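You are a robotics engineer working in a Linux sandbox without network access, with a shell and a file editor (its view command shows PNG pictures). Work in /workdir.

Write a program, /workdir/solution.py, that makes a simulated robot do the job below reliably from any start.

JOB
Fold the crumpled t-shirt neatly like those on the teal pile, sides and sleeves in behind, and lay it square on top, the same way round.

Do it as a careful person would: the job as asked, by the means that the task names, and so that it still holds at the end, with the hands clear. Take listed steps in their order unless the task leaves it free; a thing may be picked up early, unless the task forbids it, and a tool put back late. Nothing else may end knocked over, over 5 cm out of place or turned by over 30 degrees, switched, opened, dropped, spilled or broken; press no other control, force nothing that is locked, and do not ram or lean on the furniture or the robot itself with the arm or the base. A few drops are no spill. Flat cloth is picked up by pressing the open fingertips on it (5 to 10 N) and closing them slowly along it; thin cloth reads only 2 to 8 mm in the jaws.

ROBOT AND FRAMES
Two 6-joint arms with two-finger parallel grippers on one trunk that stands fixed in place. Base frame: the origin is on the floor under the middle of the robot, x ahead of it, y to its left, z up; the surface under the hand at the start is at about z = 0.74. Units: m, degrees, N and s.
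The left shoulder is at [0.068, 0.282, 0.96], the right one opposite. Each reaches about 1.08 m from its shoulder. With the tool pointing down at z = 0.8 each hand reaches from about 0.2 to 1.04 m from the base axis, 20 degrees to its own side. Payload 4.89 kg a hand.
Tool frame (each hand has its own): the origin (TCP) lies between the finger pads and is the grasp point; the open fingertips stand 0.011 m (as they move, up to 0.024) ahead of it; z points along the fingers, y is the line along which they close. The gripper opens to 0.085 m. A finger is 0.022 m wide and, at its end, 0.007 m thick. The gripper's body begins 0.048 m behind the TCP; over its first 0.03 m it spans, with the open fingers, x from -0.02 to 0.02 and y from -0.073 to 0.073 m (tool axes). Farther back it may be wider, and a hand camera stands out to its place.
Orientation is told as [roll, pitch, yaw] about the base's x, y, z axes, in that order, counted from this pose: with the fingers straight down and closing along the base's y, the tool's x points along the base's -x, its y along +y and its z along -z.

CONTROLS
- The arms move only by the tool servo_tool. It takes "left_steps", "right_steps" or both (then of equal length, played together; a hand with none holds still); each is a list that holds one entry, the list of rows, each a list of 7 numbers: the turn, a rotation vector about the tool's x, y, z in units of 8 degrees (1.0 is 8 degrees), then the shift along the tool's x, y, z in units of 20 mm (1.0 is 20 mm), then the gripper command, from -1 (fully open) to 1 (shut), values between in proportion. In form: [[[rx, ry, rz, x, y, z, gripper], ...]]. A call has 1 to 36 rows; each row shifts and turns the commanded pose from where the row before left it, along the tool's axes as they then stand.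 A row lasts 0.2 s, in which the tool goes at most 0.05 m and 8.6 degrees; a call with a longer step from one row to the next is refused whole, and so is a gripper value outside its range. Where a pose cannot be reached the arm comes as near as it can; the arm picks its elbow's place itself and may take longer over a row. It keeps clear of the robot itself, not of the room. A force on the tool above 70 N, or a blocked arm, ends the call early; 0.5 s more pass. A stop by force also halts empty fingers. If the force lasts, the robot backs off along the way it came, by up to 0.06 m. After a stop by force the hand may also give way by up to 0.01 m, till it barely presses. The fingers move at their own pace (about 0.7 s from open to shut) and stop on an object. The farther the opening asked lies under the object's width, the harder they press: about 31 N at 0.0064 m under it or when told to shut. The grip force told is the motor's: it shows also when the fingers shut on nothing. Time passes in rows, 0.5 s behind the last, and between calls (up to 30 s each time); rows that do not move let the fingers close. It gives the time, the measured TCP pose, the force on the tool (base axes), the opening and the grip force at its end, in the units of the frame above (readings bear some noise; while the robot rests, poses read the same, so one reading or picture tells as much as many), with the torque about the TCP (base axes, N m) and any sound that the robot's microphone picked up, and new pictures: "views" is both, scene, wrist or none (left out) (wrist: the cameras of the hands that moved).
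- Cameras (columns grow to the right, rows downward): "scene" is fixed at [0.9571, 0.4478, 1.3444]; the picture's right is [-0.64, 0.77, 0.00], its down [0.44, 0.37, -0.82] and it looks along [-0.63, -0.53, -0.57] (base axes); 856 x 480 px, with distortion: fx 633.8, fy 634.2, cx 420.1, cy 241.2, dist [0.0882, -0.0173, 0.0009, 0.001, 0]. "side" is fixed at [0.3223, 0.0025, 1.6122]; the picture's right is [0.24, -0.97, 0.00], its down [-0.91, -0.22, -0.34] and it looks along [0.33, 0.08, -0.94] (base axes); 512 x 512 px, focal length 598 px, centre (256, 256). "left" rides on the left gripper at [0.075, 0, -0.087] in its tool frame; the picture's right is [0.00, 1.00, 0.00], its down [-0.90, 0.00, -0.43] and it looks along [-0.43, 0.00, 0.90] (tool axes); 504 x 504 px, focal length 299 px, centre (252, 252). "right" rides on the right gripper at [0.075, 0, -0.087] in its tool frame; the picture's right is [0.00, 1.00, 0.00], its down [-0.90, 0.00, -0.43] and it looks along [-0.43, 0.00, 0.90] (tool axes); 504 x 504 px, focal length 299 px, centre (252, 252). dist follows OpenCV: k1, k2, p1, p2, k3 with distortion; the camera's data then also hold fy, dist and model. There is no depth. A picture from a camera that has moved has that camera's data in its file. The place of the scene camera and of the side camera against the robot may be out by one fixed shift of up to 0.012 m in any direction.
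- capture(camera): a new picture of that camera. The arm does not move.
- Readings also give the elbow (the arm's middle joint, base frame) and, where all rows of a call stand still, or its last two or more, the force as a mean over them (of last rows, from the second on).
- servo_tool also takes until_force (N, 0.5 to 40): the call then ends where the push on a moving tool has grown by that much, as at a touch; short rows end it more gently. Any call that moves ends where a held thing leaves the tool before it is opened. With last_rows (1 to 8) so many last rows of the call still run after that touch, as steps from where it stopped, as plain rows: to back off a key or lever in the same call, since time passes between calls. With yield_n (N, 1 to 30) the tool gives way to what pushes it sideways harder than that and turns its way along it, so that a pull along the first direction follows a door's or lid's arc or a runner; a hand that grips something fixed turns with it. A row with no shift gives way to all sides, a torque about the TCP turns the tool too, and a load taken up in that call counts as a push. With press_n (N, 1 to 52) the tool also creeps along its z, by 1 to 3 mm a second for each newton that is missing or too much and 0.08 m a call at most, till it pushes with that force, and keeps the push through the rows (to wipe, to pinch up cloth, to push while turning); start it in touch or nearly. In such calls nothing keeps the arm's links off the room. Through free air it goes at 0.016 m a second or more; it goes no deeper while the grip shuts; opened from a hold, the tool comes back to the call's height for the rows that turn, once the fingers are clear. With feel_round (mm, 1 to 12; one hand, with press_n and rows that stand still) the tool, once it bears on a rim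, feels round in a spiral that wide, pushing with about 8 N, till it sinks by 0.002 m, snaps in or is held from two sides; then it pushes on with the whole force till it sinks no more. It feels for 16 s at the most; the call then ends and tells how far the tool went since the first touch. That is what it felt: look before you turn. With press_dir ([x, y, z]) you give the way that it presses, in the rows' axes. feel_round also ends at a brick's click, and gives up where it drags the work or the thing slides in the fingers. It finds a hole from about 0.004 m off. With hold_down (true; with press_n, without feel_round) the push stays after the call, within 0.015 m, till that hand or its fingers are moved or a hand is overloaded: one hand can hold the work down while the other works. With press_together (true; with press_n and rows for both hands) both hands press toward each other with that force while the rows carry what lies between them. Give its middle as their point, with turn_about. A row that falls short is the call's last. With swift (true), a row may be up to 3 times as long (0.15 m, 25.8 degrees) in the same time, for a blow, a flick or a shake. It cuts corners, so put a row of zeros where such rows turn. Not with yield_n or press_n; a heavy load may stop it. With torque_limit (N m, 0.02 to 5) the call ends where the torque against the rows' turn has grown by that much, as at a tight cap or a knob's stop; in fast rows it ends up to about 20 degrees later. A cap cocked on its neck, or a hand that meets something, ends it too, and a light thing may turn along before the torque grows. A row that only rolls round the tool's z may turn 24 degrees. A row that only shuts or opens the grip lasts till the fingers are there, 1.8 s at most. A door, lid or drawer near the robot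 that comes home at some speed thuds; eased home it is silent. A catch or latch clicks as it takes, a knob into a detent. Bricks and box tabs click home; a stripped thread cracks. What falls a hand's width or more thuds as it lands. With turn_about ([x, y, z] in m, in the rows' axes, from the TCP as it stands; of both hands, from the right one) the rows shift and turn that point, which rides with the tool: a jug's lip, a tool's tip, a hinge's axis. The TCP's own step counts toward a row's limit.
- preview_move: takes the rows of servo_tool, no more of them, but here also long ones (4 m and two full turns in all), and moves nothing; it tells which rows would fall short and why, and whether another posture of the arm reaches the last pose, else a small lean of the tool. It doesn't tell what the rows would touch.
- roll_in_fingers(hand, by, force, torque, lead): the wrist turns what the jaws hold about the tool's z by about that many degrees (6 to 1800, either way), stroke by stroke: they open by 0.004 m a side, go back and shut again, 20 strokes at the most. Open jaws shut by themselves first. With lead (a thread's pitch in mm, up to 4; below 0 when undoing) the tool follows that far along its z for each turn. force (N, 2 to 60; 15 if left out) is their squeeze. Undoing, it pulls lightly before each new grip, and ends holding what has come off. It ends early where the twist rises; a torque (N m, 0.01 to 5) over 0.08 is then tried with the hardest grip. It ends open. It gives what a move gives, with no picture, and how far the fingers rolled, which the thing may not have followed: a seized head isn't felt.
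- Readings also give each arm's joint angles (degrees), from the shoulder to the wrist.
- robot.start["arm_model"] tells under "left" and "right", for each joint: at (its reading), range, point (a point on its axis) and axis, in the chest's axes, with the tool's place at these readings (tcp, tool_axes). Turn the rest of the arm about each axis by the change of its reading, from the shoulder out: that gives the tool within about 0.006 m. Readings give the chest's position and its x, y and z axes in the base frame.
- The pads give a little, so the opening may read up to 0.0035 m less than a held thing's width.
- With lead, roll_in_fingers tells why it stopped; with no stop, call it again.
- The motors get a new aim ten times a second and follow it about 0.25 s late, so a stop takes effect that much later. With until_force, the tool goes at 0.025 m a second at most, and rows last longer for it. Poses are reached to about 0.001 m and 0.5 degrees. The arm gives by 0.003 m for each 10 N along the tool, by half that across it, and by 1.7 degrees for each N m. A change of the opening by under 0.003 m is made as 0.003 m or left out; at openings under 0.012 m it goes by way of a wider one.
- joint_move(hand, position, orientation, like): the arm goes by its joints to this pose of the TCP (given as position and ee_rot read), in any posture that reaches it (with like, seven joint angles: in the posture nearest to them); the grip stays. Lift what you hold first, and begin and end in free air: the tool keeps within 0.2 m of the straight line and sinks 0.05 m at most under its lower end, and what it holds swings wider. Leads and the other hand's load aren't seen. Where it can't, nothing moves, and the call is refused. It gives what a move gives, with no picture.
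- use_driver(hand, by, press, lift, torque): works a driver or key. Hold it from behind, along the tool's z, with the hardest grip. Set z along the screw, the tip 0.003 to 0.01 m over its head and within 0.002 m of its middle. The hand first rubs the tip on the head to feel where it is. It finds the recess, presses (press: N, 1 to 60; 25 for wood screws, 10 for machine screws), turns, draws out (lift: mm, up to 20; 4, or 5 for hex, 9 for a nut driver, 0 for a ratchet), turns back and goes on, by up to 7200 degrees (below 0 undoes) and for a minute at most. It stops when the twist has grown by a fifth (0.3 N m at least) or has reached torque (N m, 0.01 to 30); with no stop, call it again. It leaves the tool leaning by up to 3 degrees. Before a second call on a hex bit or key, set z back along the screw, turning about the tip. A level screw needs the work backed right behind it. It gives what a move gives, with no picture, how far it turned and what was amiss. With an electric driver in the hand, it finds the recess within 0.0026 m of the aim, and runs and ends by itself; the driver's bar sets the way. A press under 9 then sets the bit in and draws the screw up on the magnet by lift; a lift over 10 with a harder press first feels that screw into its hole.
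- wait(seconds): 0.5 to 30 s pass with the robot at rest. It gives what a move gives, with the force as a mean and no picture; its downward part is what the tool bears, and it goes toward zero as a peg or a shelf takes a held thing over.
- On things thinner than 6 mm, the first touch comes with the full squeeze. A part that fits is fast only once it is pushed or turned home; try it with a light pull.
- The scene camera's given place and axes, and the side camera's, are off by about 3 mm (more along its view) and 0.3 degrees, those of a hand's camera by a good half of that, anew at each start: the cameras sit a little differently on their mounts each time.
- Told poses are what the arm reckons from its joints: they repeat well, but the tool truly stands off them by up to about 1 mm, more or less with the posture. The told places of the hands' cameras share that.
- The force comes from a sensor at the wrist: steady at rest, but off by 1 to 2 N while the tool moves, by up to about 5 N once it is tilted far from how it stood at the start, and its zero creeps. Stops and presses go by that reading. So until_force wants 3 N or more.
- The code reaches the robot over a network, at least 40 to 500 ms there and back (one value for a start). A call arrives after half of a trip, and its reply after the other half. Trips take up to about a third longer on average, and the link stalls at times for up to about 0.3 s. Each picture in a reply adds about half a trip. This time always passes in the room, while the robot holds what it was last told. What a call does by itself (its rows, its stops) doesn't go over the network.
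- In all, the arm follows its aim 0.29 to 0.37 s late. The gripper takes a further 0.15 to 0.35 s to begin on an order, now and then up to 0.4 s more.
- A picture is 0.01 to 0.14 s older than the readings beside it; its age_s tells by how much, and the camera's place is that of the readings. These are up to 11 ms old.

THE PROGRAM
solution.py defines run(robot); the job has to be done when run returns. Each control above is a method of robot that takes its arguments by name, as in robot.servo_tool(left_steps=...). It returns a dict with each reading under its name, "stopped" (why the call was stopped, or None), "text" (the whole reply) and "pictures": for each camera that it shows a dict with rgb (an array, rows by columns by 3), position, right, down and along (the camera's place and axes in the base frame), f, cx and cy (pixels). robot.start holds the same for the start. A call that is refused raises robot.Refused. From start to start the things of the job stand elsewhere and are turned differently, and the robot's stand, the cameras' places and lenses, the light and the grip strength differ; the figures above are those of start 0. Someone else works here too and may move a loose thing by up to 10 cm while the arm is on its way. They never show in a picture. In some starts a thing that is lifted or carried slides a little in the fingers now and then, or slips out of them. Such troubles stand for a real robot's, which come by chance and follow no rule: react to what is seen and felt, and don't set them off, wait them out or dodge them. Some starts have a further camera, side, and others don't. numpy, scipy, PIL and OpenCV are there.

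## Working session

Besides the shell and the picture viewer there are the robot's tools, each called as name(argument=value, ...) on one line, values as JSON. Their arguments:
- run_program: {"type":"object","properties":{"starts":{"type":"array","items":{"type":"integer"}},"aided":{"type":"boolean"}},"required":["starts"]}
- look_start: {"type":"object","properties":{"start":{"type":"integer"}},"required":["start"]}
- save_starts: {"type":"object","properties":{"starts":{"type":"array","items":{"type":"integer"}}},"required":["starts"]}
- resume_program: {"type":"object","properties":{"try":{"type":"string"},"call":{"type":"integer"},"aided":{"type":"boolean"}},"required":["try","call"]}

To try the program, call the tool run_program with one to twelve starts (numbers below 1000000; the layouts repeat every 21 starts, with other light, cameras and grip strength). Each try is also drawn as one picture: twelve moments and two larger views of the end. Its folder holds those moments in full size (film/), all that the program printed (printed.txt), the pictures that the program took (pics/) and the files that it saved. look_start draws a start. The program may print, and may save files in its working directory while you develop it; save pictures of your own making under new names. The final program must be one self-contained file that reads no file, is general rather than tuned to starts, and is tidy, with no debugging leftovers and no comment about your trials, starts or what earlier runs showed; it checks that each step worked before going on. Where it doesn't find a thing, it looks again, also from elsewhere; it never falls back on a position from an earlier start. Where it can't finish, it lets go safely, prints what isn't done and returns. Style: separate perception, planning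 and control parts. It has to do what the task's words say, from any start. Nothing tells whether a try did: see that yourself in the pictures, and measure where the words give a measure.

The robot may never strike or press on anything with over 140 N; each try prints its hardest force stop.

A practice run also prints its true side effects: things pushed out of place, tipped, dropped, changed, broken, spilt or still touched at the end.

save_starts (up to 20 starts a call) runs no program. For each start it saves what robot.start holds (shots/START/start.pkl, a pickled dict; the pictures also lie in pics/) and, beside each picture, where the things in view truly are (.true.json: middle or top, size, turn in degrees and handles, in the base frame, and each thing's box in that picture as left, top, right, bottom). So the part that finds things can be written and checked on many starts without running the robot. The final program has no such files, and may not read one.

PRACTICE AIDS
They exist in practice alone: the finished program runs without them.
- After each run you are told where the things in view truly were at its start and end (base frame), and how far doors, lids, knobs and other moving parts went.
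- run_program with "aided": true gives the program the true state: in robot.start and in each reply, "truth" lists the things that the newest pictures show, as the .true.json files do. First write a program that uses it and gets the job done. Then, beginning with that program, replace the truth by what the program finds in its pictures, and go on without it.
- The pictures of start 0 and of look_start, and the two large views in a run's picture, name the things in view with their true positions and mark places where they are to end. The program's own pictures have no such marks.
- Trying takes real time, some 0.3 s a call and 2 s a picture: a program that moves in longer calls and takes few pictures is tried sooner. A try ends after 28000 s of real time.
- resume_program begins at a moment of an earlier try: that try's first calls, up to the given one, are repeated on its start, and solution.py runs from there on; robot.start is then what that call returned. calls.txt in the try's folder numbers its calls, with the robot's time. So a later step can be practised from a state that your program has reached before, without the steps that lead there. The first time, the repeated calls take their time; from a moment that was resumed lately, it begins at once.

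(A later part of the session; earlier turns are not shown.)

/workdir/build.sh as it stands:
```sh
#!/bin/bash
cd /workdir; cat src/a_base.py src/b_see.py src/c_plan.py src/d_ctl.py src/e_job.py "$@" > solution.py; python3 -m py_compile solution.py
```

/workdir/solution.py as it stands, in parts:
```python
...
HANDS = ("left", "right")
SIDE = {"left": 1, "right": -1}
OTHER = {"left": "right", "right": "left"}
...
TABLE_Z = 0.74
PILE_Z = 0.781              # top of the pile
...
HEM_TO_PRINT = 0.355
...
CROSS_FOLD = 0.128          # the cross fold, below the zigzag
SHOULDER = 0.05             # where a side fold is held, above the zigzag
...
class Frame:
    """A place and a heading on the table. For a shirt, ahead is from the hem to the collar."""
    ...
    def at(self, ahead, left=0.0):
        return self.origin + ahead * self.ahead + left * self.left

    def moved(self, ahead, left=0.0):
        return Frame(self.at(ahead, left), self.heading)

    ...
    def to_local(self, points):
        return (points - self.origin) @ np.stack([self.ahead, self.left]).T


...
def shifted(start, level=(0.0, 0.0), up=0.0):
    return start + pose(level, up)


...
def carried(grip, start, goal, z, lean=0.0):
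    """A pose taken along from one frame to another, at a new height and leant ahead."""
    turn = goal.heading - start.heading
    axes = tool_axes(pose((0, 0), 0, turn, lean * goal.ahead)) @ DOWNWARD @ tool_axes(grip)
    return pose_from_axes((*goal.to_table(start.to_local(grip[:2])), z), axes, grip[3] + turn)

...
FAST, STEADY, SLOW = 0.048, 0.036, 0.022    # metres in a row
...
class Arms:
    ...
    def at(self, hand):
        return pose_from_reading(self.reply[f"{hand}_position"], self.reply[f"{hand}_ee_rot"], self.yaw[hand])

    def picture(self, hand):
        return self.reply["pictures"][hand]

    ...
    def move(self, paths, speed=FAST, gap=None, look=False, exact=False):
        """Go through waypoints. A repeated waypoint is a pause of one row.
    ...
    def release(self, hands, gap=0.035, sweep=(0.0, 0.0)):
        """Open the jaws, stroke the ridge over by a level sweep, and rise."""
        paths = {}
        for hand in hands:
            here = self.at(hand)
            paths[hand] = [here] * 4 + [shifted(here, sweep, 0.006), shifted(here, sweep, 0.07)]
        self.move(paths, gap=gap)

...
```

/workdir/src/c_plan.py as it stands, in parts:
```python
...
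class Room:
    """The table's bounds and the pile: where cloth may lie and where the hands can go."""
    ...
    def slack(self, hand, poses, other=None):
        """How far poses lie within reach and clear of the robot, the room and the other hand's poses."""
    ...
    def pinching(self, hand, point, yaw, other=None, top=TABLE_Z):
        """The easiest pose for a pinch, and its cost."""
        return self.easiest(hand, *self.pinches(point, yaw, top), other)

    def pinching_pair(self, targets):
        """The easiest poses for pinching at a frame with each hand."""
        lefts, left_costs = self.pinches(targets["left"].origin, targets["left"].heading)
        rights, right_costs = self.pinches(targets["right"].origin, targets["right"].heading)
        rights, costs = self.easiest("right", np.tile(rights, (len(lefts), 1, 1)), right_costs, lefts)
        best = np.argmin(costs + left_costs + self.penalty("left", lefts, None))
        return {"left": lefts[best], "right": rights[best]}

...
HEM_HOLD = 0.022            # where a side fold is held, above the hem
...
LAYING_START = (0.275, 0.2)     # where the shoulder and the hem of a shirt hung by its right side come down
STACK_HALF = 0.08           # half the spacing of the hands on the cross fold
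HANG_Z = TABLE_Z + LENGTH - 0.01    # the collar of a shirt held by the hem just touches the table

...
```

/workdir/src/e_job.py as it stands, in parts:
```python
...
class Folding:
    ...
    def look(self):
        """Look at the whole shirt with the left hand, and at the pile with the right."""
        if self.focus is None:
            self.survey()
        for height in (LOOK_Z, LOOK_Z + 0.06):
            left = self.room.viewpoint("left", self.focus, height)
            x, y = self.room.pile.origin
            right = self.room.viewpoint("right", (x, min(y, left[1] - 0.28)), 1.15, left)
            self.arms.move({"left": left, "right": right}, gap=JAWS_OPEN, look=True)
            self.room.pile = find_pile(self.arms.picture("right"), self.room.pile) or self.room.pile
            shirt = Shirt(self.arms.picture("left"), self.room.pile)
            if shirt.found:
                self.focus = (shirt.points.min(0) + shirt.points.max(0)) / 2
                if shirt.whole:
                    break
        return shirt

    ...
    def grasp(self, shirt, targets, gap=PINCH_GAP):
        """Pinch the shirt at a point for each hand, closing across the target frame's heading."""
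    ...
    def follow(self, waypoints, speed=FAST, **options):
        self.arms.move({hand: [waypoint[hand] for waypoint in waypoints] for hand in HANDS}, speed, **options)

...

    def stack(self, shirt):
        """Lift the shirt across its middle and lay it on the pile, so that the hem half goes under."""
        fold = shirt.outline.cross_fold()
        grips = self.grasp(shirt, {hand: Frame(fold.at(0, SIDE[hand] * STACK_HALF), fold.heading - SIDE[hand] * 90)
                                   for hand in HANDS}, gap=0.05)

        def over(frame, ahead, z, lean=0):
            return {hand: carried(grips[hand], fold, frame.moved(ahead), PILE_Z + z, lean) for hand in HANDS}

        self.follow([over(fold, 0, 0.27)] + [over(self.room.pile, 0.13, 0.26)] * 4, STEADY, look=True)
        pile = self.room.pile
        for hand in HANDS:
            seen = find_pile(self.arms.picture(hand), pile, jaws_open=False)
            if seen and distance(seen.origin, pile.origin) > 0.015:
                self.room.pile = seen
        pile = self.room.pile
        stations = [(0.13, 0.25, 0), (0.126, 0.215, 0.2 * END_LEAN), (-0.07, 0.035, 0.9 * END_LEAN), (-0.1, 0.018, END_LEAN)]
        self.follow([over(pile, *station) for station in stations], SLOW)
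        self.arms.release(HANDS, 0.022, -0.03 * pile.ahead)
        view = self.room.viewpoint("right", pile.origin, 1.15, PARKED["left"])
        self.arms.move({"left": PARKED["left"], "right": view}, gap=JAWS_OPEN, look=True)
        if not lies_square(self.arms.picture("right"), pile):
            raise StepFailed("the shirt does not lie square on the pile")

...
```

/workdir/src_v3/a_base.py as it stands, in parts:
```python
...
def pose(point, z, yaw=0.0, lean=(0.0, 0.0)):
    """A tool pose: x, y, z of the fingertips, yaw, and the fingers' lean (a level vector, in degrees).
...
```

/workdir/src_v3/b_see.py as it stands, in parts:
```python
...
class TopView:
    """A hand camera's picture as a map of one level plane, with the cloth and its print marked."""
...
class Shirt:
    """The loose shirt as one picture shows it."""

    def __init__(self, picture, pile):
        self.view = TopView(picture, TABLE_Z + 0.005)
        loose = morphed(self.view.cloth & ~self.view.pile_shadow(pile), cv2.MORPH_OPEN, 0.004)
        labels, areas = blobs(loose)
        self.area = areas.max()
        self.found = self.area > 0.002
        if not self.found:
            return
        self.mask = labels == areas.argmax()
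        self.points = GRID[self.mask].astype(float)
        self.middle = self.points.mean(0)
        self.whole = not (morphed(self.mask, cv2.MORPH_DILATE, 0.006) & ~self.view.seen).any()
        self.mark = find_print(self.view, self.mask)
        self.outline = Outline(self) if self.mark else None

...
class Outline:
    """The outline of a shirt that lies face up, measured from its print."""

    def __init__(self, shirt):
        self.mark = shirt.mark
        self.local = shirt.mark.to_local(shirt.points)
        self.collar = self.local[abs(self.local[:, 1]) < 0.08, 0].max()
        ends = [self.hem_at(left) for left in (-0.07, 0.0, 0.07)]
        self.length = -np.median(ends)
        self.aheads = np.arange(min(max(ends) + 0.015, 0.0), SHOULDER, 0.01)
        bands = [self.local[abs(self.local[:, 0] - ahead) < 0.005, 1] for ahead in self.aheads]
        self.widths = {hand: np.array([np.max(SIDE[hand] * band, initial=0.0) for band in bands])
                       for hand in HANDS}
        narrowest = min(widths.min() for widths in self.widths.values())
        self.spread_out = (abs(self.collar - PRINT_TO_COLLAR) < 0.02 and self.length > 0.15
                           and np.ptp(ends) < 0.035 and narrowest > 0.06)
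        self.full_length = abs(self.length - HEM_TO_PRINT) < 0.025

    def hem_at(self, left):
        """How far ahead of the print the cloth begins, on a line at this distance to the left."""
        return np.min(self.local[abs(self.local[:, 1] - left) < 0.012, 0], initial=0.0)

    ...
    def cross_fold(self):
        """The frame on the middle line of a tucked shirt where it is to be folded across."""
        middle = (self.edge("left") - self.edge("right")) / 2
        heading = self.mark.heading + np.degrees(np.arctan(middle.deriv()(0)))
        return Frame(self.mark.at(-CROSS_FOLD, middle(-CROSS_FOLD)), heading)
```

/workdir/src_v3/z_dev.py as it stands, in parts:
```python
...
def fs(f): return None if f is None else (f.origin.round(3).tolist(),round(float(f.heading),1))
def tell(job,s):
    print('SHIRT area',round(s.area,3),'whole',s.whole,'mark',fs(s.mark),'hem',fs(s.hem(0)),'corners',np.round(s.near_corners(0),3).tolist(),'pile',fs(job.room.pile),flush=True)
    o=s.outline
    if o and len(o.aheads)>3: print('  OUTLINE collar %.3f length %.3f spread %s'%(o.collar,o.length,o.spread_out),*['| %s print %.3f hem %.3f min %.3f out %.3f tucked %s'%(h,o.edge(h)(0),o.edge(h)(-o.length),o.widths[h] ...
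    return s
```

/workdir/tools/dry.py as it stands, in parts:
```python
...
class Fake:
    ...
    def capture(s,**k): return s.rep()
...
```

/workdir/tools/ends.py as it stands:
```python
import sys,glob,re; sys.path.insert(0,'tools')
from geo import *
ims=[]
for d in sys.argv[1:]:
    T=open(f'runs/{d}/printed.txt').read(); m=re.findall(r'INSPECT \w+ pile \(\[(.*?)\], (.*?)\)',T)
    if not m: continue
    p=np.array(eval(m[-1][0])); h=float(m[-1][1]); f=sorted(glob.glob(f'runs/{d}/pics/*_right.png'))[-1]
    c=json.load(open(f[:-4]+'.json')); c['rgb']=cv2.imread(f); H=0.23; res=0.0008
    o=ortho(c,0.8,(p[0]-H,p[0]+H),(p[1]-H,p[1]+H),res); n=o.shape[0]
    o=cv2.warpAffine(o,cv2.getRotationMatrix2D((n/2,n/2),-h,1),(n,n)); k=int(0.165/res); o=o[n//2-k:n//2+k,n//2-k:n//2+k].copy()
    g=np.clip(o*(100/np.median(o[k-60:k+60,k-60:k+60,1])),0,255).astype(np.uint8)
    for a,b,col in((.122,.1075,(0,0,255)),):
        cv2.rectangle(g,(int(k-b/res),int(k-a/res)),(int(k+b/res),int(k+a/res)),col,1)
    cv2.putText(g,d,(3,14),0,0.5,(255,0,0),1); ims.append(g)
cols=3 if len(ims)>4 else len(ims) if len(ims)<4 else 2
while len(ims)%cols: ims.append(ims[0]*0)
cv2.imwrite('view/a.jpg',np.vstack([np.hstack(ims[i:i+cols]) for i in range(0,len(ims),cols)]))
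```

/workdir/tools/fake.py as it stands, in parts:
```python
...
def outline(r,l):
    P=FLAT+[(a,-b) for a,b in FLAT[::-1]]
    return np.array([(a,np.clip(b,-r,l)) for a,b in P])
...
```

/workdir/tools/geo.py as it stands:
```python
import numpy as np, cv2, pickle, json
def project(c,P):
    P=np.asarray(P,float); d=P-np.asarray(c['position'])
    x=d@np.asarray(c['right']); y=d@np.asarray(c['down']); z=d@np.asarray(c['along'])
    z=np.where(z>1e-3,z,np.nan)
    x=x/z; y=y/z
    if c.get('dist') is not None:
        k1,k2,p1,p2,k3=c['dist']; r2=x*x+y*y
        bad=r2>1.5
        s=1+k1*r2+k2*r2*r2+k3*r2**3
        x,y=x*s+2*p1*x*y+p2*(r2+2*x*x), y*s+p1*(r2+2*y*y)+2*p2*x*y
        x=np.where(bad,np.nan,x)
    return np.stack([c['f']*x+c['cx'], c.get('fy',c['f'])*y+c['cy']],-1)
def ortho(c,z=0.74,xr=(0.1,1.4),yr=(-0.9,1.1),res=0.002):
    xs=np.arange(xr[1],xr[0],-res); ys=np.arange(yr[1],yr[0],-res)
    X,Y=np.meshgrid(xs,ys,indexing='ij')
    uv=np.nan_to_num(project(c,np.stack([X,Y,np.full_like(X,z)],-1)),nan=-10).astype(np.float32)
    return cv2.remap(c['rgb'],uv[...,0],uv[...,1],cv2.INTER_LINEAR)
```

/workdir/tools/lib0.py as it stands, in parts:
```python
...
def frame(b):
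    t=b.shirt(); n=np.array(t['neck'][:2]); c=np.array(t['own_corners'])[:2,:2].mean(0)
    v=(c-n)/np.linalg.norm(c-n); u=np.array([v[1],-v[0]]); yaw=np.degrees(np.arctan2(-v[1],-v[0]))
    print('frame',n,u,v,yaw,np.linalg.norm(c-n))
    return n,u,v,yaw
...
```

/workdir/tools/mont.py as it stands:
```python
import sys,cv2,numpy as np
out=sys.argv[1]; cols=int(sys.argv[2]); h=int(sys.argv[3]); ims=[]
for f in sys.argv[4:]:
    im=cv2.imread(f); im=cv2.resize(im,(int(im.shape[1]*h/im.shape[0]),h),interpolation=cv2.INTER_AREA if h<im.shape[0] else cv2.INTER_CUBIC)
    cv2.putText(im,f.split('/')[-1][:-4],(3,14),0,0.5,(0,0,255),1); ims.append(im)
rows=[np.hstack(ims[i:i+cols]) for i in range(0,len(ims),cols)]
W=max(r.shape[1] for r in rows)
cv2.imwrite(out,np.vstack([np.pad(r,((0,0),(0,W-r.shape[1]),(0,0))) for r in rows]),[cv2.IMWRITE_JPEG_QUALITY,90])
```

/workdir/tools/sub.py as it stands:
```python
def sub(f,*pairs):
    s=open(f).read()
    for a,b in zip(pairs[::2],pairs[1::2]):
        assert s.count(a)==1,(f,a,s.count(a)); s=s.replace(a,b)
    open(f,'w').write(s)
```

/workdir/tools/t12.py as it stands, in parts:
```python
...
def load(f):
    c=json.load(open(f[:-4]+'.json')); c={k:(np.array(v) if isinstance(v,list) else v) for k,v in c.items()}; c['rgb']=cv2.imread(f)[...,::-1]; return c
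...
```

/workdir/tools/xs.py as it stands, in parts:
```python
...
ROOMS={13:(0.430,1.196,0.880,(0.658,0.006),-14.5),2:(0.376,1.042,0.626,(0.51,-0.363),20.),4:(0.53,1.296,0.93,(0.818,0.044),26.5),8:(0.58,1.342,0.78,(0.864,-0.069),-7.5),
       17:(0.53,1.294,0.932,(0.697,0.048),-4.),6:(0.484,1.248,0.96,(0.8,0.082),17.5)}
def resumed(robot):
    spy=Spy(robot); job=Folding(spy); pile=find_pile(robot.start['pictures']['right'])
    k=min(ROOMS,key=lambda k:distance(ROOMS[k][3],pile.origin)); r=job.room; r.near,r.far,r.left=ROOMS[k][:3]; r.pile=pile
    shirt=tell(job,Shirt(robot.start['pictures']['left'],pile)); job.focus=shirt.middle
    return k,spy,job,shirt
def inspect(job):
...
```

View /workdir/view/o.jpg

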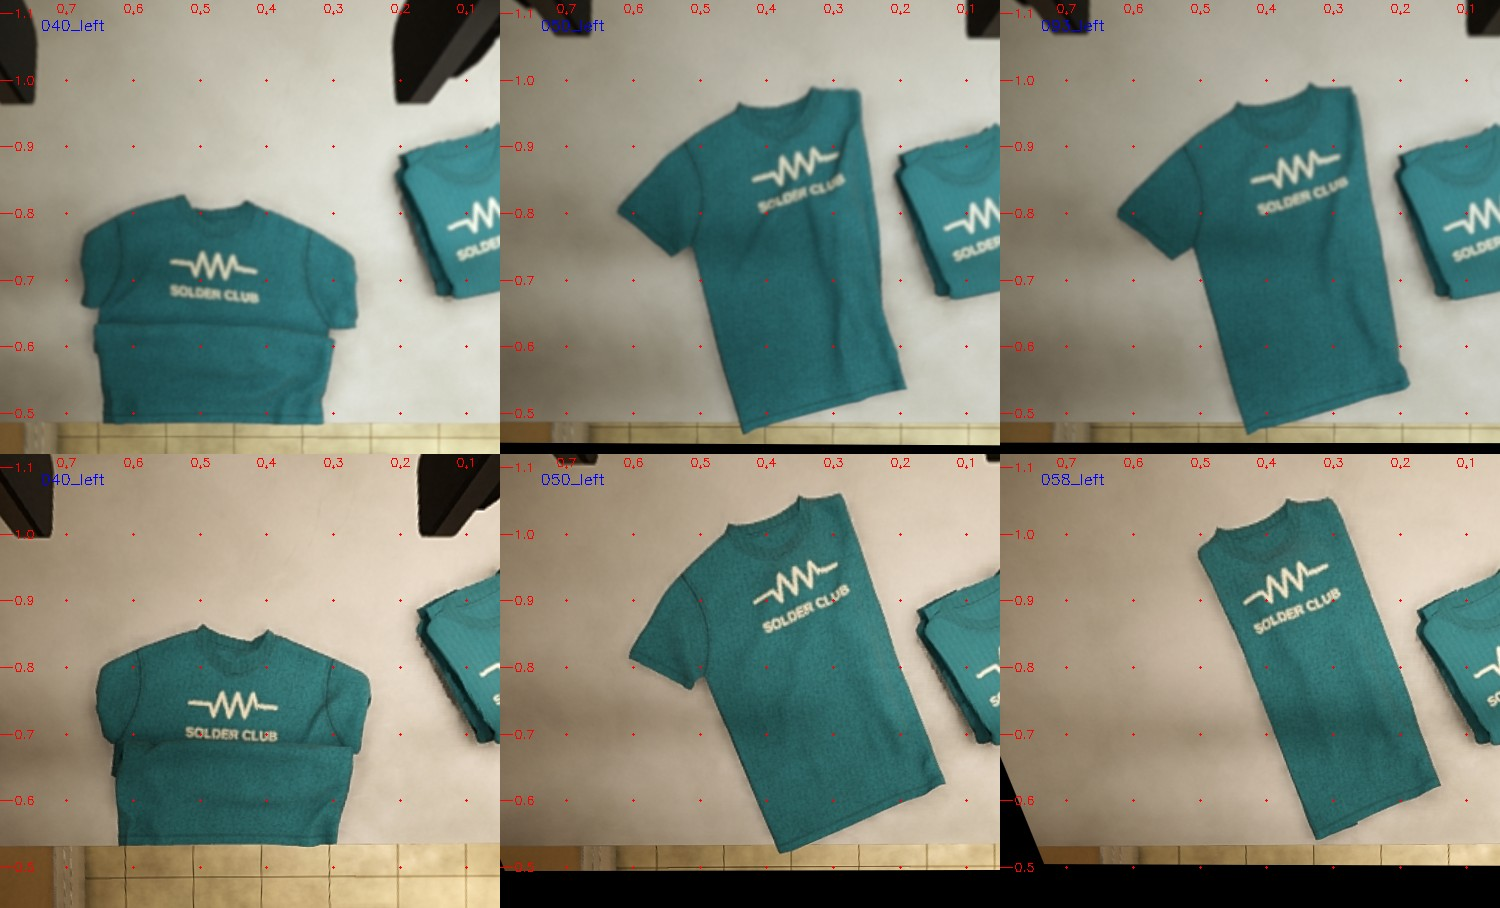

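```bash
cd /workdir; python3 - <<'E'
import sys; sys.path.insert(0,'tools')
from sub import sub
sub('src/b_see.py','''    def __init__(self, picture, pile):
        self.view = TopView(picture, TABLE_Z + 0.005)
''','''    def __init__(self, picture, pile, table_edge=0.0):
        self.view = TopView(picture, TABLE_Z + 0.005)
''','''Outline(self) if self.mark else None''','''Outline(self, table_edge) if self.mark else None''',
'''    """The outline of a shirt that lies face up, measured from its print."""

    def __init__(self, shirt):
        self.mark = shirt.mark
        self.local = shirt.mark.to_local(shirt.points)
        self.collar = self.local[abs(self.local[:, 1]) < 0.08, 0].max()
        ends = [self.hem_at(left) for left in (-0.07, 0.0, 0.07)]
        self.length = -np.median(ends)
        self.aheads = np.arange(min(max(ends) + 0.015, 0.0), SHOULDER, 0.01)
''','''    """The outline of a shirt that lies face up, measured from its print. Its hem may hang off the table."""

    def __init__(self, shirt, table_edge):
        self.mark = shirt.mark
        self.local = shirt.mark.to_local(shirt.points[shirt.points[:, 0] > table_edge - 0.005])
        self.collar = self.local[abs(self.local[:, 1]) < 0.08, 0].max()
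        ends = [self.hem_at(left) for left in (-0.07, 0.0, 0.07)]
        self.length = -np.median(ends)
        self.overhangs = self.mark.at(-self.length)[0] < table_edge + 0.005
        self.aheads = np.arange(min(max(ends) + (0.04 if self.overhangs else 0.015), 0.0), SHOULDER, 0.01)
''','''                           and np.ptp(ends) < 0.035 and narrowest > 0.06)
        self.full_length = abs(self.length - HEM_TO_PRINT) < 0.025
''','''                           and (self.overhangs or np.ptp(ends) < 0.035) and narrowest > 0.06)
        self.full_length = self.overhangs or abs(self.length - HEM_TO_PRINT) < 0.025
''')
sub('src/e_job.py','''shirt = Shirt(self.arms.picture("left"), self.room.pile)''','''shirt = Shirt(self.arms.picture("left"), self.room.pile, self.room.near)''',
'''    def stack(self, shirt):
''','''    def draw_nearer(self, shirt):
        """Draw the shirt lengthwise by its hem, till both hands reach its middle with ease."""
        fold = shirt.outline.cross_fold()
        hem = fold.moved(CROSS_FOLD - shirt.outline.length + HEM_HOLD)
        grip = self.grasp(shirt, {"right": hem})["right"]
        way = -(plan_drawing(self.room, fold) + 0.015) * fold.ahead
        self.arms.move({"right": [shifted(grip, 0.1 * way, 0.006), shifted(grip, way, 0.004)]}, SLOW)
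        self.arms.release(["right"])
        self.focus = self.focus + way / 2

    def stack(self, shirt):
''')
sub('src/c_plan.py','''STACK_HALF = 0.08 ''','''STACK_HALF = 0.06 ''')
open('src/c_plan.py','a').write('''

def cross_fold_holds(fold):
    return {hand: Frame(fold.at(0, SIDE[hand] * STACK_HALF), fold.heading - SIDE[hand] * 90) for hand in HANDS}


def plan_drawing(room, fold):
    """How far the shirt has to be drawn back till the right hand reaches its cross fold nearly upright."""
    ways = np.arange(0, LONGEST_DRAW, 0.01)
    holds = fold.at(-ways[:, None], -STACK_HALF)
    costs = room.pinching("right", holds, np.full(len(ways), fold.heading + 90))[1]
    return ways[np.argmin(np.maximum(costs, 0.3))]
''')
sub('src/c_plan.py','''HANG_Z = TABLE_Z''','''LONGEST_DRAW = 0.2
HANG_Z = TABLE_Z''')
E
cat > tools/x1.py <<'E'
def run(robot):
    k,spy,job,shirt=resumed(robot); self=job
    d=plan_drawing(job.room,shirt.outline.cross_fold()); print('DRAW',d)
    if d>0:
        job.draw_nearer(shirt); spy.capture(camera='scene'); shirt=job.look()
    GAP,LEAN=0.06,20
    fold=shirt.outline.cross_fold(); print('DRAW',plan_drawing(job.room,fold),fs(fold))
    grips=self.grasp(shirt,cross_fold_holds(fold),gap=GAP)
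    def over(frame,ahead,z,lean=0): return {hand:carried(grips[hand],fold,frame.moved(ahead),PILE_Z+z,lean) for hand in HANDS}
    self.follow([over(fold,0,0.27)]+[over(self.room.pile,0.13,0.26)]*4,STEADY,look=True); spy.capture(camera='scene')
    pile=self.room.pile
    self.follow([over(pile,*s) for s in [(0.13,0.25,0),(0.126,0.215,0.2*LEAN),(0.06,0.155,0.4*LEAN)]],SLOW,look=True); spy.capture(camera='scene')
    self.follow([over(pile,*s) for s in [(-0.07,0.035,0.9*LEAN),(-0.1,0.018,LEAN)]],SLOW); spy.capture(camera='scene')
    self.arms.release(HANDS,0.022,-0.03*pile.ahead)
    inspect(job); print('.'*300)
E
cat > tools/r0.py <<'E'
_look=Folding.look
def look(self):
    s=_look(self); return tell(self,s) if s.found else s
Folding.look=look
E
./build.sh src/z_dev.py tools/r0.py tools/xs.py tools/x1.py
cat > tools/t15.py <<'E'
exec(open('solution.py').read())
import json,glob
def pic(f):
    c=json.load(open(f+'.json')); c={k:(np.array(v) if isinstance(v,list) else v) for k,v in c.items()}; c['rgb']=cv2.imread(f+'.png')[...,::-1]; return c
for k in (13,4,8,2):
    r=Room(*ROOMS[k][:3],Frame(*ROOMS[k][3:])); s=Shirt(pic(sorted(glob.glob(f'runs/017_start{k}/pics/*_left.png'))[-4][:-4]),r.pile,r.near); fold=s.outline.cross_fold()
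    d=plan_drawing(r,fold); fold=fold.moved(-d)
    g=r.pinching_pair(cross_fold_holds(fold))
    print(k,d,s.outline.overhangs,fs(fold),*[(g[h].round(2).tolist(),round(float(r.slack(h,g[h],g[OTHER[h]])),3)) for h in HANDS])
E
python3 tools/t15.py
```

```text
13 0.04 False ([0.676, 0.319], 22.1) ([0.65, 0.37, 0.75, -67.94, 6.01, -14.83], 0.016) ([0.7, 0.26, 0.75, 112.06, -9.01, 22.24], 0.016)
4 0.1 False ([0.715, 0.283], 21.0) ([0.69, 0.34, 0.75, -68.98, 8.61, -22.4], 0.016) ([0.74, 0.23, 0.75, 111.02, -5.74, 14.94], 0.014)
8 0.09 False ([0.773, 0.2], 21.5) ([0.75, 0.26, 0.75, -68.48, 8.81, -22.33], 0.016) ([0.79, 0.14, 0.75, 111.52, -5.87, 14.88], 0.016)
2 0.0 False ([0.66, 0.057], 26.8) ([0.63, 0.11, 0.75, -63.21, 7.21, -14.28], 0.016) ([0.69, 0.0, 0.75, 116.79, -10.82, 21.42], 0.016)
```

resume_program(try="017_start4", call=40)

```text
start 4: the program ran to its end; ended at 214 s after 19 calls; force stops 0; side effects: none; picture: runs/020_start4/film.png
truly, at the start (base frame, m): teal t-shirt middle [0.853, 0.307, 0.767], its own corners (two of the hem, then the upper outer ends) [[0.796, 0.289, 0.746], [0.826, 0.333, 0.742], [0.859, 0.273, 0.741], [0.865, 0.453, 0.747]], the middle of its top edge [0.896, 0.341, 0.742], 20% lying open
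truly, at the end (base frame, m): teal t-shirt middle [0.809, 0.039, 0.796], its own corners (two of the hem, then the upper outer ends) [[0.888, 0.124, 0.788], [0.915, 0.042, 0.797], [0.877, 0.065, 0.793], [0.862, 0.059, 0.804]], the middle of its top edge [0.915, 0.092, 0.783], 28% lying open; folded teal t-shirt middle [0.816, 0.042, 0.771], turned -63.0 degrees; folded teal t-shirt middle [0.823, 0.05, 0.75], turned -66.0 degrees
arer/grasp/pinch t=170.4 real=8 l [0.481, 0.359, 1.124] [0, 0, 0] F1 g40.3 | r [0.605, 0.241, 0.768] [0, 0, 21] F1 g40.0 
[3] draw_nearer/grasp/pinch/press t=173.5 real=27 l [0.481, 0.358, 1.124] [0, 0, 0] F1 g40.3 | r [0.606, 0.241, 0.767] [0, 0, 21] F6 g3.7 
[4] draw_nearer t=175.4 real=42 l [0.481, 0.358, 1.124] [0, 0, 0] F1 g40.3 | r [0.497, 0.2, 0.769] [0, 0, 21] F1 g3.7 
[5] draw_nearer/release t=178.2 real=62 l [0.481, 0.359, 1.124] [0, 0, 0] F1 g40.3 | r [0.496, 0.2, 0.839] [0, 0, 21] F1 g34.7 
[7] look/look t=181.3 real=72 l [0.702, 0.3, 1.305] [0, 0, 0] F1 g84.9 | r [0.725, 0.019, 1.175] [0, -7, 0] F0 g84.9 
SHIRT area 0.084 whole True mark ([0.816, 0.33], 23.0) hem None corners [[0.512, 0.126], [0.526, 0.302]] pile ([0.818, 0.044], 26.5)
  OUTLINE collar 0.114 length 0.320 spread True | left print 0.096 hem 0.088 min 0.090 out 0.004 tucked True | right print 0.110 hem 0.089 min 0.091 out 0.001 tucked True
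DRAW 0.0 ([0.7, 0.276], 21.8)
[8] grasp t=185.9 real=80 l [0.676, 0.34, 0.87] [0, -24, -68] F1 g60.1 | r [0.725, 0.213, 0.87] [0, -16, 112] F1 g60.1 
[9] grasp/pinch t=187.5 real=86 l [0.673, 0.341, 0.77] [0, -24, -68] F1 g60.1 | r [0.725, 0.215, 0.77] [0, -16, 112] F1 g60.1 
[10] grasp/pinch/press t=195.8 real=174 l [0.674, 0.341, 0.772] [0, -24, -68] F6 g6.8 | r [0.726, 0.214, 0.769] [0, -16, 112] F6 g6.5 
[11]  t=201.0 real=248 l [0.903, 0.165, 1.061] [0, -24, -64] F2 g6.5 | r [0.951, 0.035, 1.057] [-37, -16, 122] F1 g5.9 
[13]  t=203.9 real=296 l [0.838, 0.132, 0.958] [9, -23, -67] F2 g6.5 | r [0.896, 0.008, 0.959] [-15, -16, 120] F1 g5.6 
[15]  t=207.1 real=372 l [0.691, 0.058, 0.821] [22, -23, -72] F2 g6.5 | r [0.751, -0.066, 0.823] [-20, -15, 122] F1 g5.6 
[17] release t=209.7 real=395 l [0.663, 0.045, 0.891] [22, -22, -72] F1 g21.7 | r [0.724, -0.078, 0.892] [-20, -15, 122] F1 g22.3 
[18] inspect t=214.1 real=400 l [0.48, 0.36, 1.123] [0, 0, 0] F1 g85.3 | r [0.704, 0.044, 1.175] [0, -9, 0] F1 g84.9 
INSPECT True pile ([0.818, 0.044], 26.5) print ([0.013, -0.004], np.float64(-1.0)) extent [-0.123 -0.106] [0.111 0.106]
WIDTHS [(0.1, -0.089, 0.189), (0.101, -0.094, 0.195), (0.104, -0.102, 0.207), (0.104, -0.105, 0.209), (0.097, -0.101, 0.198)]
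............................................................................................................................................................................................................................................................................................................
```

resume_program(try="017_start13", call=40)

```text
start 13: the program ran to its end; ended at 207 s after 20 calls; force stops 0; side effects: none; picture: runs/021_start13/film.png
truly, at the start (base frame, m): teal t-shirt middle [0.738, 0.331, 0.766], its own corners (two of the hem, then the upper outer ends) [[0.697, 0.288, 0.746], [0.703, 0.341, 0.742], [0.761, 0.304, 0.741], [0.678, 0.464, 0.747]], the middle of its top edge [0.76, 0.382, 0.742], 20% lying open; folded teal t-shirt middle [0.653, 0.011, 0.771], turned -104.0 degrees; folded teal t-shirt middle [0.663, 0.009, 0.75], turned -107.0 degrees
truly, at the end (base frame, m): teal t-shirt middle [0.653, 0.015, 0.796], its own corners (two of the hem, then the upper outer ends) [[0.772, 0.048, 0.786], [0.726, -0.107, 0.789], [0.683, -0.018, 0.798], [0.709, -0.015, 0.8]], the middle of its top edge [0.762, -0.013, 0.783], 29% lying open; folded teal t-shirt middle [0.653, 0.011, 0.771], turned -104.0 degrees; folded teal t-shirt middle [0.663, 0.009, 0.75], turned -107.0 degrees
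 F1 g40.0 
[3] draw_nearer/grasp/pinch/press t=165.0 real=34 l [0.481, 0.36, 1.125] [0, 0, 0] F0 g40.0 | r [0.512, 0.253, 0.768] [0, 0, 22] F6 g3.6 
[4] draw_nearer t=166.5 real=48 l [0.481, 0.36, 1.125] [0, 0, 0] F0 g40.0 | r [0.46, 0.23, 0.77] [0, 0, 22] F3 g3.6 
[5] draw_nearer/release t=169.0 real=60 l [0.481, 0.36, 1.125] [0, 0, 0] F0 g40.0 | r [0.46, 0.231, 0.839] [0, 0, 22] F1 g34.8 
[7] look/look t=172.1 real=64 l [0.678, 0.323, 1.305] [0, 3, 0] F1 g85.2 | r [0.669, 0.006, 1.175] [0, 4, 0] F1 g85.2 
[8] look/look t=173.9 real=67 l [0.622, 0.317, 1.365] [0, 2, 0] F1 g85.2 | r [0.67, 0.007, 1.175] [0, 4, 0] F1 g85.2 
SHIRT area 0.093 whole True mark ([0.772, 0.37], 23.5) hem None corners [[0.47, 0.142], [0.408, 0.304]] pile ([0.658, 0.006], -14.5)
  OUTLINE collar 0.114 length 0.363 spread True | left print 0.093 hem 0.090 min 0.089 out 0.002 tucked True | right print 0.113 hem 0.096 min 0.096 out 0.001 tucked True
DRAW 0.0 ([0.658, 0.312], 22.4)
[9] grasp t=178.4 real=71 l [0.633, 0.373, 0.87] [0, -16, -68] F1 g60.4 | r [0.685, 0.25, 0.872] [0, -24, 112] F1 g60.4 
[10] grasp/pinch t=179.9 real=75 l [0.632, 0.374, 0.77] [0, -16, -68] F1 g60.4 | r [0.684, 0.246, 0.77] [0, -24, 113] F1 g60.4 
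[11] grasp/pinch/press t=188.2 real=130 l [0.632, 0.375, 0.77] [0, -16, -68] F6 g6.8 | r [0.684, 0.247, 0.77] [0, -24, 113] F7 g7.6 
[12]  t=193.8 real=161 l [0.802, 0.039, 1.062] [0, -16, -104] F1 g6.4 | r [0.764, -0.094, 1.061] [0, -24, 76] F1 g7.2 
[14]  t=196.6 real=177 l [0.73, 0.057, 0.96] [8, -16, -107] F2 g6.4 | r [0.695, -0.075, 0.959] [-8, -24, 79] F1 g7.2 
[16]  t=200.1 real=202 l [0.57, 0.098, 0.821] [21, -15, -110] F2 g6.4 | r [0.536, -0.036, 0.82] [-22, -22, 84] F2 g7.2 
[18] release t=202.7 real=216 l [0.54, 0.106, 0.891] [21, -15, -110] F2 g22.4 | r [0.507, -0.028, 0.89] [-22, -22, 84] F2 g22.4 
[19] inspect t=206.7 real=219 l [0.48, 0.36, 1.125] [0, 0, 0] F1 g84.8 | r [0.67, 0.007, 1.175] [0, 4, 0] F1 g85.2 
INSPECT True pile ([0.658, 0.006], -14.5) print ([0.011, -0.001], np.float64(-3.5)) extent [-0.118 -0.117] [0.12  0.124]
WIDTHS [(0.093, -0.097, 0.19), (0.101, -0.102, 0.203), (0.112, -0.109, 0.221), (0.123, -0.116, 0.239), (0.122, -0.116, 0.238)]
............................................................................................................................................................................................................................................................................................................
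```

```bash
cd /workdir; grep -hv '^\.\.\.' runs/020_start4/printed.txt runs/021_start13/printed.txt | cut -c1-210; python3 tools/ends.py 020_start4 021_start13
```

```text
SHIRT area 0.096 whole True mark ([0.926, 0.37], 23.0) hem None corners [[0.624, 0.146], [0.548, 0.326]] pile ([0.818, 0.044], 26.5)
  OUTLINE collar 0.108 length 0.368 spread True | left print 0.099 hem 0.107 min 0.097 out 0.007 tucked True | right print 0.109 hem 0.092 min 0.091 out 0.002 tucked True
DRAW 0.1
[1] draw_nearer/grasp t=168.8 real=4 l [0.481, 0.359, 1.123] [0, 0, 0] F1 g40.3 | r [0.605, 0.242, 0.869] [0, 0, 21] F1 g39.7 
[2] draw_nearer/grasp/pinch t=170.4 real=8 l [0.481, 0.359, 1.124] [0, 0, 0] F1 g40.3 | r [0.605, 0.241, 0.768] [0, 0, 21] F1 g40.0 
[3] draw_nearer/grasp/pinch/press t=173.5 real=27 l [0.481, 0.358, 1.124] [0, 0, 0] F1 g40.3 | r [0.606, 0.241, 0.767] [0, 0, 21] F6 g3.7 
[4] draw_nearer t=175.4 real=42 l [0.481, 0.358, 1.124] [0, 0, 0] F1 g40.3 | r [0.497, 0.2, 0.769] [0, 0, 21] F1 g3.7 
[5] draw_nearer/release t=178.2 real=62 l [0.481, 0.359, 1.124] [0, 0, 0] F1 g40.3 | r [0.496, 0.2, 0.839] [0, 0, 21] F1 g34.7 
[7] look/look t=181.3 real=72 l [0.702, 0.3, 1.305] [0, 0, 0] F1 g84.9 | r [0.725, 0.019, 1.175] [0, -7, 0] F0 g84.9 
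SHIRT area 0.084 whole True mark ([0.816, 0.33], 23.0) hem None corners [[0.512, 0.126], [0.526, 0.302]] pile ([0.818, 0.044], 26.5)
  OUTLINE collar 0.114 length 0.320 spread True | left print 0.096 hem 0.088 min 0.090 out 0.004 tucked True | right print 0.110 hem 0.089 min 0.091 out 0.001 tucked True
DRAW 0.0 ([0.7, 0.276], 21.8)
[8] grasp t=185.9 real=80 l [0.676, 0.34, 0.87] [0, -24, -68] F1 g60.1 | r [0.725, 0.213, 0.87] [0, -16, 112] F1 g60.1 
[9] grasp/pinch t=187.5 real=86 l [0.673, 0.341, 0.77] [0, -24, -68] F1 g60.1 | r [0.725, 0.215, 0.77] [0, -16, 112] F1 g60.1 
[10] grasp/pinch/press t=195.8 real=174 l [0.674, 0.341, 0.772] [0, -24, -68] F6 g6.8 | r [0.726, 0.214, 0.769] [0, -16, 112] F6 g6.5 
[11]  t=201.0 real=248 l [0.903, 0.165, 1.061] [0, -24, -64] F2 g6.5 | r [0.951, 0.035, 1.057] [-37, -16, 122] F1 g5.9 
[13]  t=203.9 real=296 l [0.838, 0.132, 0.958] [9, -23, -67] F2 g6.5 | r [0.896, 0.008, 0.959] [-15, -16, 120] F1 g5.6 
[15]  t=207.1 real=372 l [0.691, 0.058, 0.821] [22, -23, -72] F2 g6.5 | r [0.751, -0.066, 0.823] [-20, -15, 122] F1 g5.6 
[17] release t=209.7 real=395 l [0.663, 0.045, 0.891] [22, -22, -72] F1 g21.7 | r [0.724, -0.078, 0.892] [-20, -15, 122] F1 g22.3 
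[18] inspect t=214.1 real=400 l [0.48, 0.36, 1.123] [0, 0, 0] F1 g85.3 | r [0.704, 0.044, 1.175] [0, -9, 0] F1 g84.9 
INSPECT True pile ([0.818, 0.044], 26.5) print ([0.013, -0.004], np.float64(-1.0)) extent [-0.123 -0.106] [0.111 0.106]
WIDTHS [(0.1, -0.089, 0.189), (0.101, -0.094, 0.195), (0.104, -0.102, 0.207), (0.104, -0.105, 0.209), (0.097, -0.101, 0.198)]
SHIRT area 0.096 whole True mark ([0.828, 0.39], 22.5) hem None corners [[0.524, 0.158], [0.46, 0.334]] pile ([0.658, 0.006], -14.5)
  OUTLINE collar 0.113 length 0.367 spread True | left print 0.095 hem 0.091 min 0.089 out 0.002 tucked True | right print 0.114 hem 0.104 min 0.105 out 0.001 tucked True
DRAW 0.04
[1] draw_nearer/grasp t=160.0 real=3 l [0.481, 0.36, 1.125] [0, 0, 0] F1 g40.0 | r [0.509, 0.249, 0.868] [3, -5, 22] F1 g40.0 
[2] draw_nearer/grasp/pinch t=161.5 real=6 l [0.481, 0.36, 1.125] [0, 0, 0] F0 g40.0 | r [0.511, 0.252, 0.768] [0, 0, 22] F1 g40.0 
[3] draw_nearer/grasp/pinch/press t=165.0 real=34 l [0.481, 0.36, 1.125] [0, 0, 0] F0 g40.0 | r [0.512, 0.253, 0.768] [0, 0, 22] F6 g3.6 
[4] draw_nearer t=166.5 real=48 l [0.481, 0.36, 1.125] [0, 0, 0] F0 g40.0 | r [0.46, 0.23, 0.77] [0, 0, 22] F3 g3.6 
[5] draw_nearer/release t=169.0 real=60 l [0.481, 0.36, 1.125] [0, 0, 0] F0 g40.0 | r [0.46, 0.231, 0.839] [0, 0, 22] F1 g34.8 
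[7] look/look t=172.1 real=64 l [0.678, 0.323, 1.305] [0, 3, 0] F1 g85.2 | r [0.669, 0.006, 1.175] [0, 4, 0] F1 g85.2 
[8] look/look t=173.9 real=67 l [0.622, 0.317, 1.365] [0, 2, 0] F1 g85.2 | r [0.67, 0.007, 1.175] [0, 4, 0] F1 g85.2 
SHIRT area 0.093 whole True mark ([0.772, 0.37], 23.5) hem None corners [[0.47, 0.142], [0.408, 0.304]] pile ([0.658, 0.006], -14.5)
  OUTLINE collar 0.114 length 0.363 spread True | left print 0.093 hem 0.090 min 0.089 out 0.002 tucked True | right print 0.113 hem 0.096 min 0.096 out 0.001 tucked True
DRAW 0.0 ([0.658, 0.312], 22.4)
[9] grasp t=178.4 real=71 l [0.633, 0.373, 0.87] [0, -16, -68] F1 g60.4 | r [0.685, 0.25, 0.872] [0, -24, 112] F1 g60.4 
[10] grasp/pinch t=179.9 real=75 l [0.632, 0.374, 0.77] [0, -16, -68] F1 g60.4 | r [0.684, 0.246, 0.77] [0, -24, 113] F1 g60.4 
[11] grasp/pinch/press t=188.2 real=130 l [0.632, 0.375, 0.77] [0, -16, -68] F6 g6.8 | r [0.684, 0.247, 0.77] [0, -24, 113] F7 g7.6 
[12]  t=193.8 real=161 l [0.802, 0.039, 1.062] [0, -16, -104] F1 g6.4 | r [0.764, -0.094, 1.061] [0, -24, 76] F1 g7.2 
[14]  t=196.6 real=177 l [0.73, 0.057, 0.96] [8, -16, -107] F2 g6.4 | r [0.695, -0.075, 0.959] [-8, -24, 79] F1 g7.2 
[16]  t=200.1 real=202 l [0.57, 0.098, 0.821] [21, -15, -110] F2 g6.4 | r [0.536, -0.036, 0.82] [-22, -22, 84] F2 g7.2 
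[18] release t=202.7 real=216 l [0.54, 0.106, 0.891] [21, -15, -110] F2 g22.4 | r [0.507, -0.028, 0.89] [-22, -22, 84] F2 g22.4 
[19] inspect t=206.7 real=219 l [0.48, 0.36, 1.125] [0, 0, 0] F1 g84.8 | r [0.67, 0.007, 1.175] [0, 4, 0] F1 g85.2 
INSPECT True pile ([0.658, 0.006], -14.5) print ([0.011, -0.001], np.float64(-3.5)) extent [-0.118 -0.117] [0.12  0.124]
WIDTHS [(0.093, -0.097, 0.19), (0.101, -0.102, 0.203), (0.112, -0.109, 0.221), (0.123, -0.116, 0.239), (0.122, -0.116, 0.238)]
```

```bash
cd /workdir; python3 tools/mont.py view/b.jpg 4 380 $(ls runs/020_start4/pics/*_{left,right}.png | sort | tail -6 | head -4) $(ls runs/021_start13/pics/*_{left,right}.png | sort | tail -6 | head -4); python3 tools/mont.py view/c.jpg 2 400 $(ls runs/021_start13/pics/*_scene.png | sort | tail -4)
```

```text
(no output)
```

View /workdir/view/a.jpg

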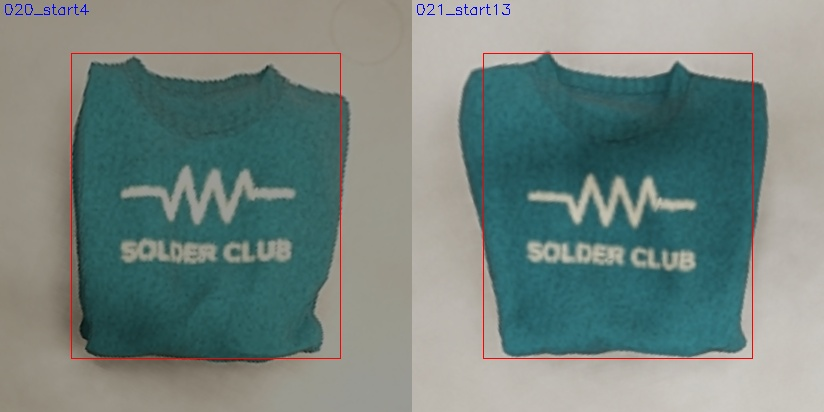

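View /workdir/view/b.jpg

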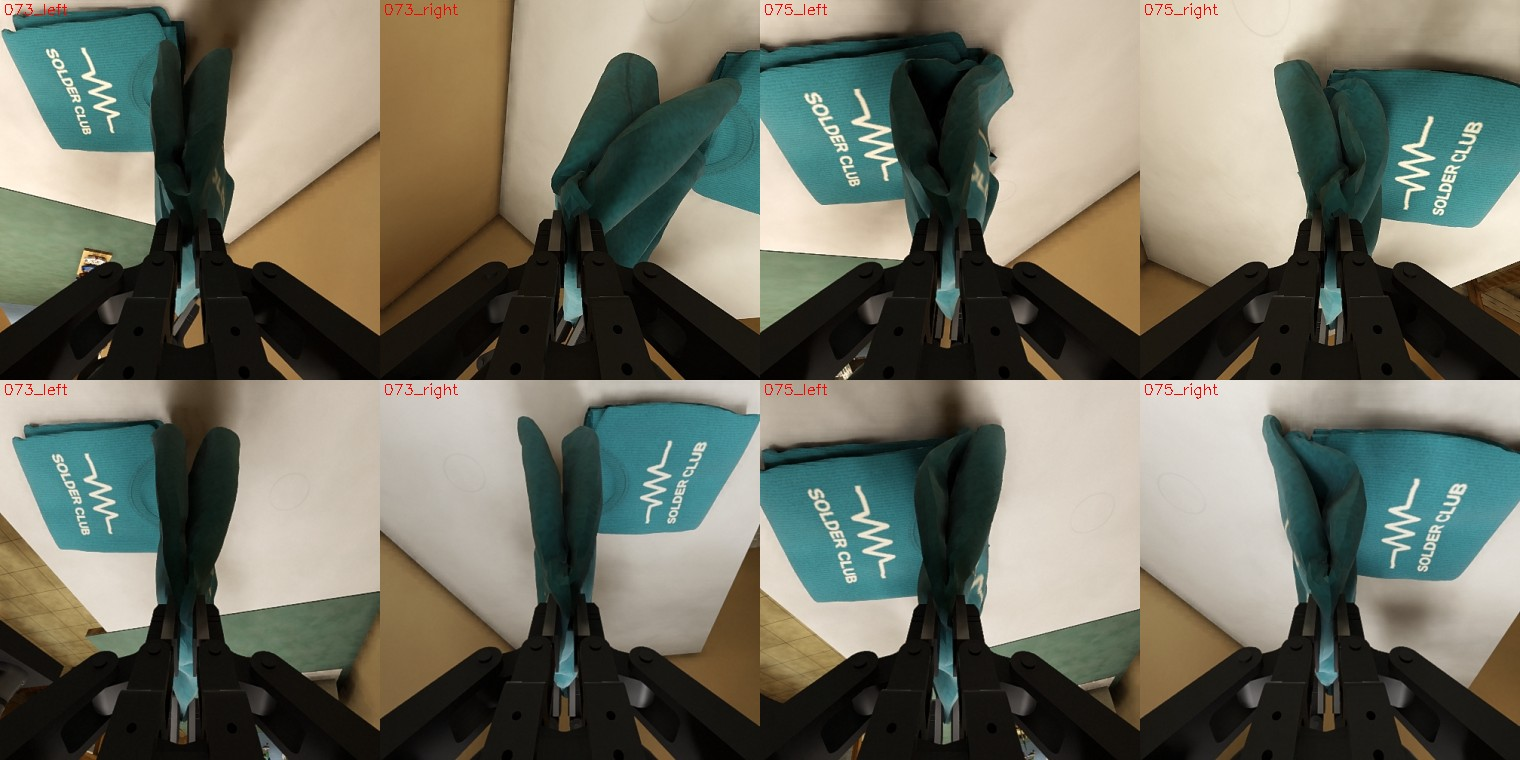

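View /workdir/view/c.jpg

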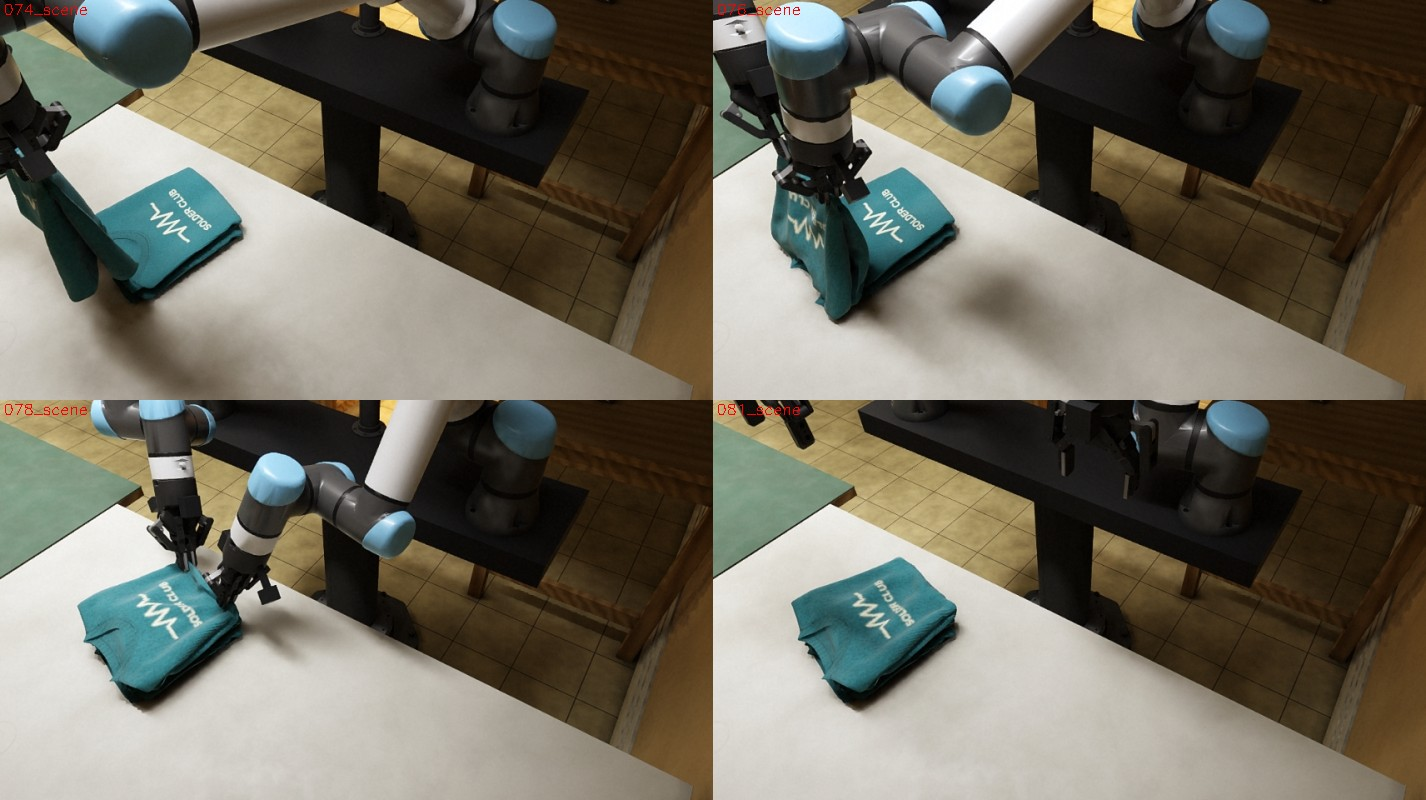

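```bash
cd /workdir; cat > tools/x1.py <<'E'
def run(robot):
    k,spy,job,shirt=resumed(robot); self=job
    d=plan_drawing(job.room,shirt.outline.cross_fold()); print('DRAW',d)
    if d>0:
        job.draw_nearer(shirt); shirt=job.look()
    GAP,LEAN=0.06,20
    fold=shirt.outline.cross_fold(); print('DRAW',plan_drawing(job.room,fold),fs(fold))
    grips=self.grasp(shirt,cross_fold_holds(fold),gap=GAP)
    def over(frame,ahead,z,lean=0,wide=0,roll=0):
        return {hand:carried(grips[hand],fold,frame.moved(ahead),PILE_Z+z,lean)+pose(SIDE[hand]*wide*frame.left,0,0,-SIDE[hand]*roll*frame.left) for hand in HANDS}
    show=Frame((0.6,0.15),40)
    self.follow([over(fold,0,0.27)]+[over(show,0,0.33)]*5,STEADY); spy.capture(camera='scene')
    for wide,roll in ((0.004,0),(0.006,12),(-0.004,0),(0,0)):
        self.follow([over(show,0,0.33,0,wide,roll)]*4,STEADY); spy.capture(camera='scene')
    self.follow([over(self.room.pile,0.12,0.26)]*4,STEADY,look=True); spy.capture(camera='scene')
    pile=self.room.pile
    arc=[(0.115-0.215*np.sin(np.radians(a)),0.018+0.21*np.cos(np.radians(a))**1.3,LEAN*a/90) for a in (0,15,30,45,60,75,89.9)]
    self.follow([over(pile,*s) for s in arc[:3]],SLOW,look=True); spy.capture(camera='scene')
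    self.follow([over(pile,*s) for s in arc[3:5]],SLOW); spy.capture(camera='scene')
    self.follow([over(pile,*s) for s in arc[5:]],SLOW); spy.capture(camera='scene')
    self.arms.release(HANDS,0.022,-0.03*pile.ahead)
    inspect(job); print('.'*1500)
E
./build.sh src/z_dev.py tools/r0.py tools/xs.py tools/x1.py
```

```text
(no output)
```

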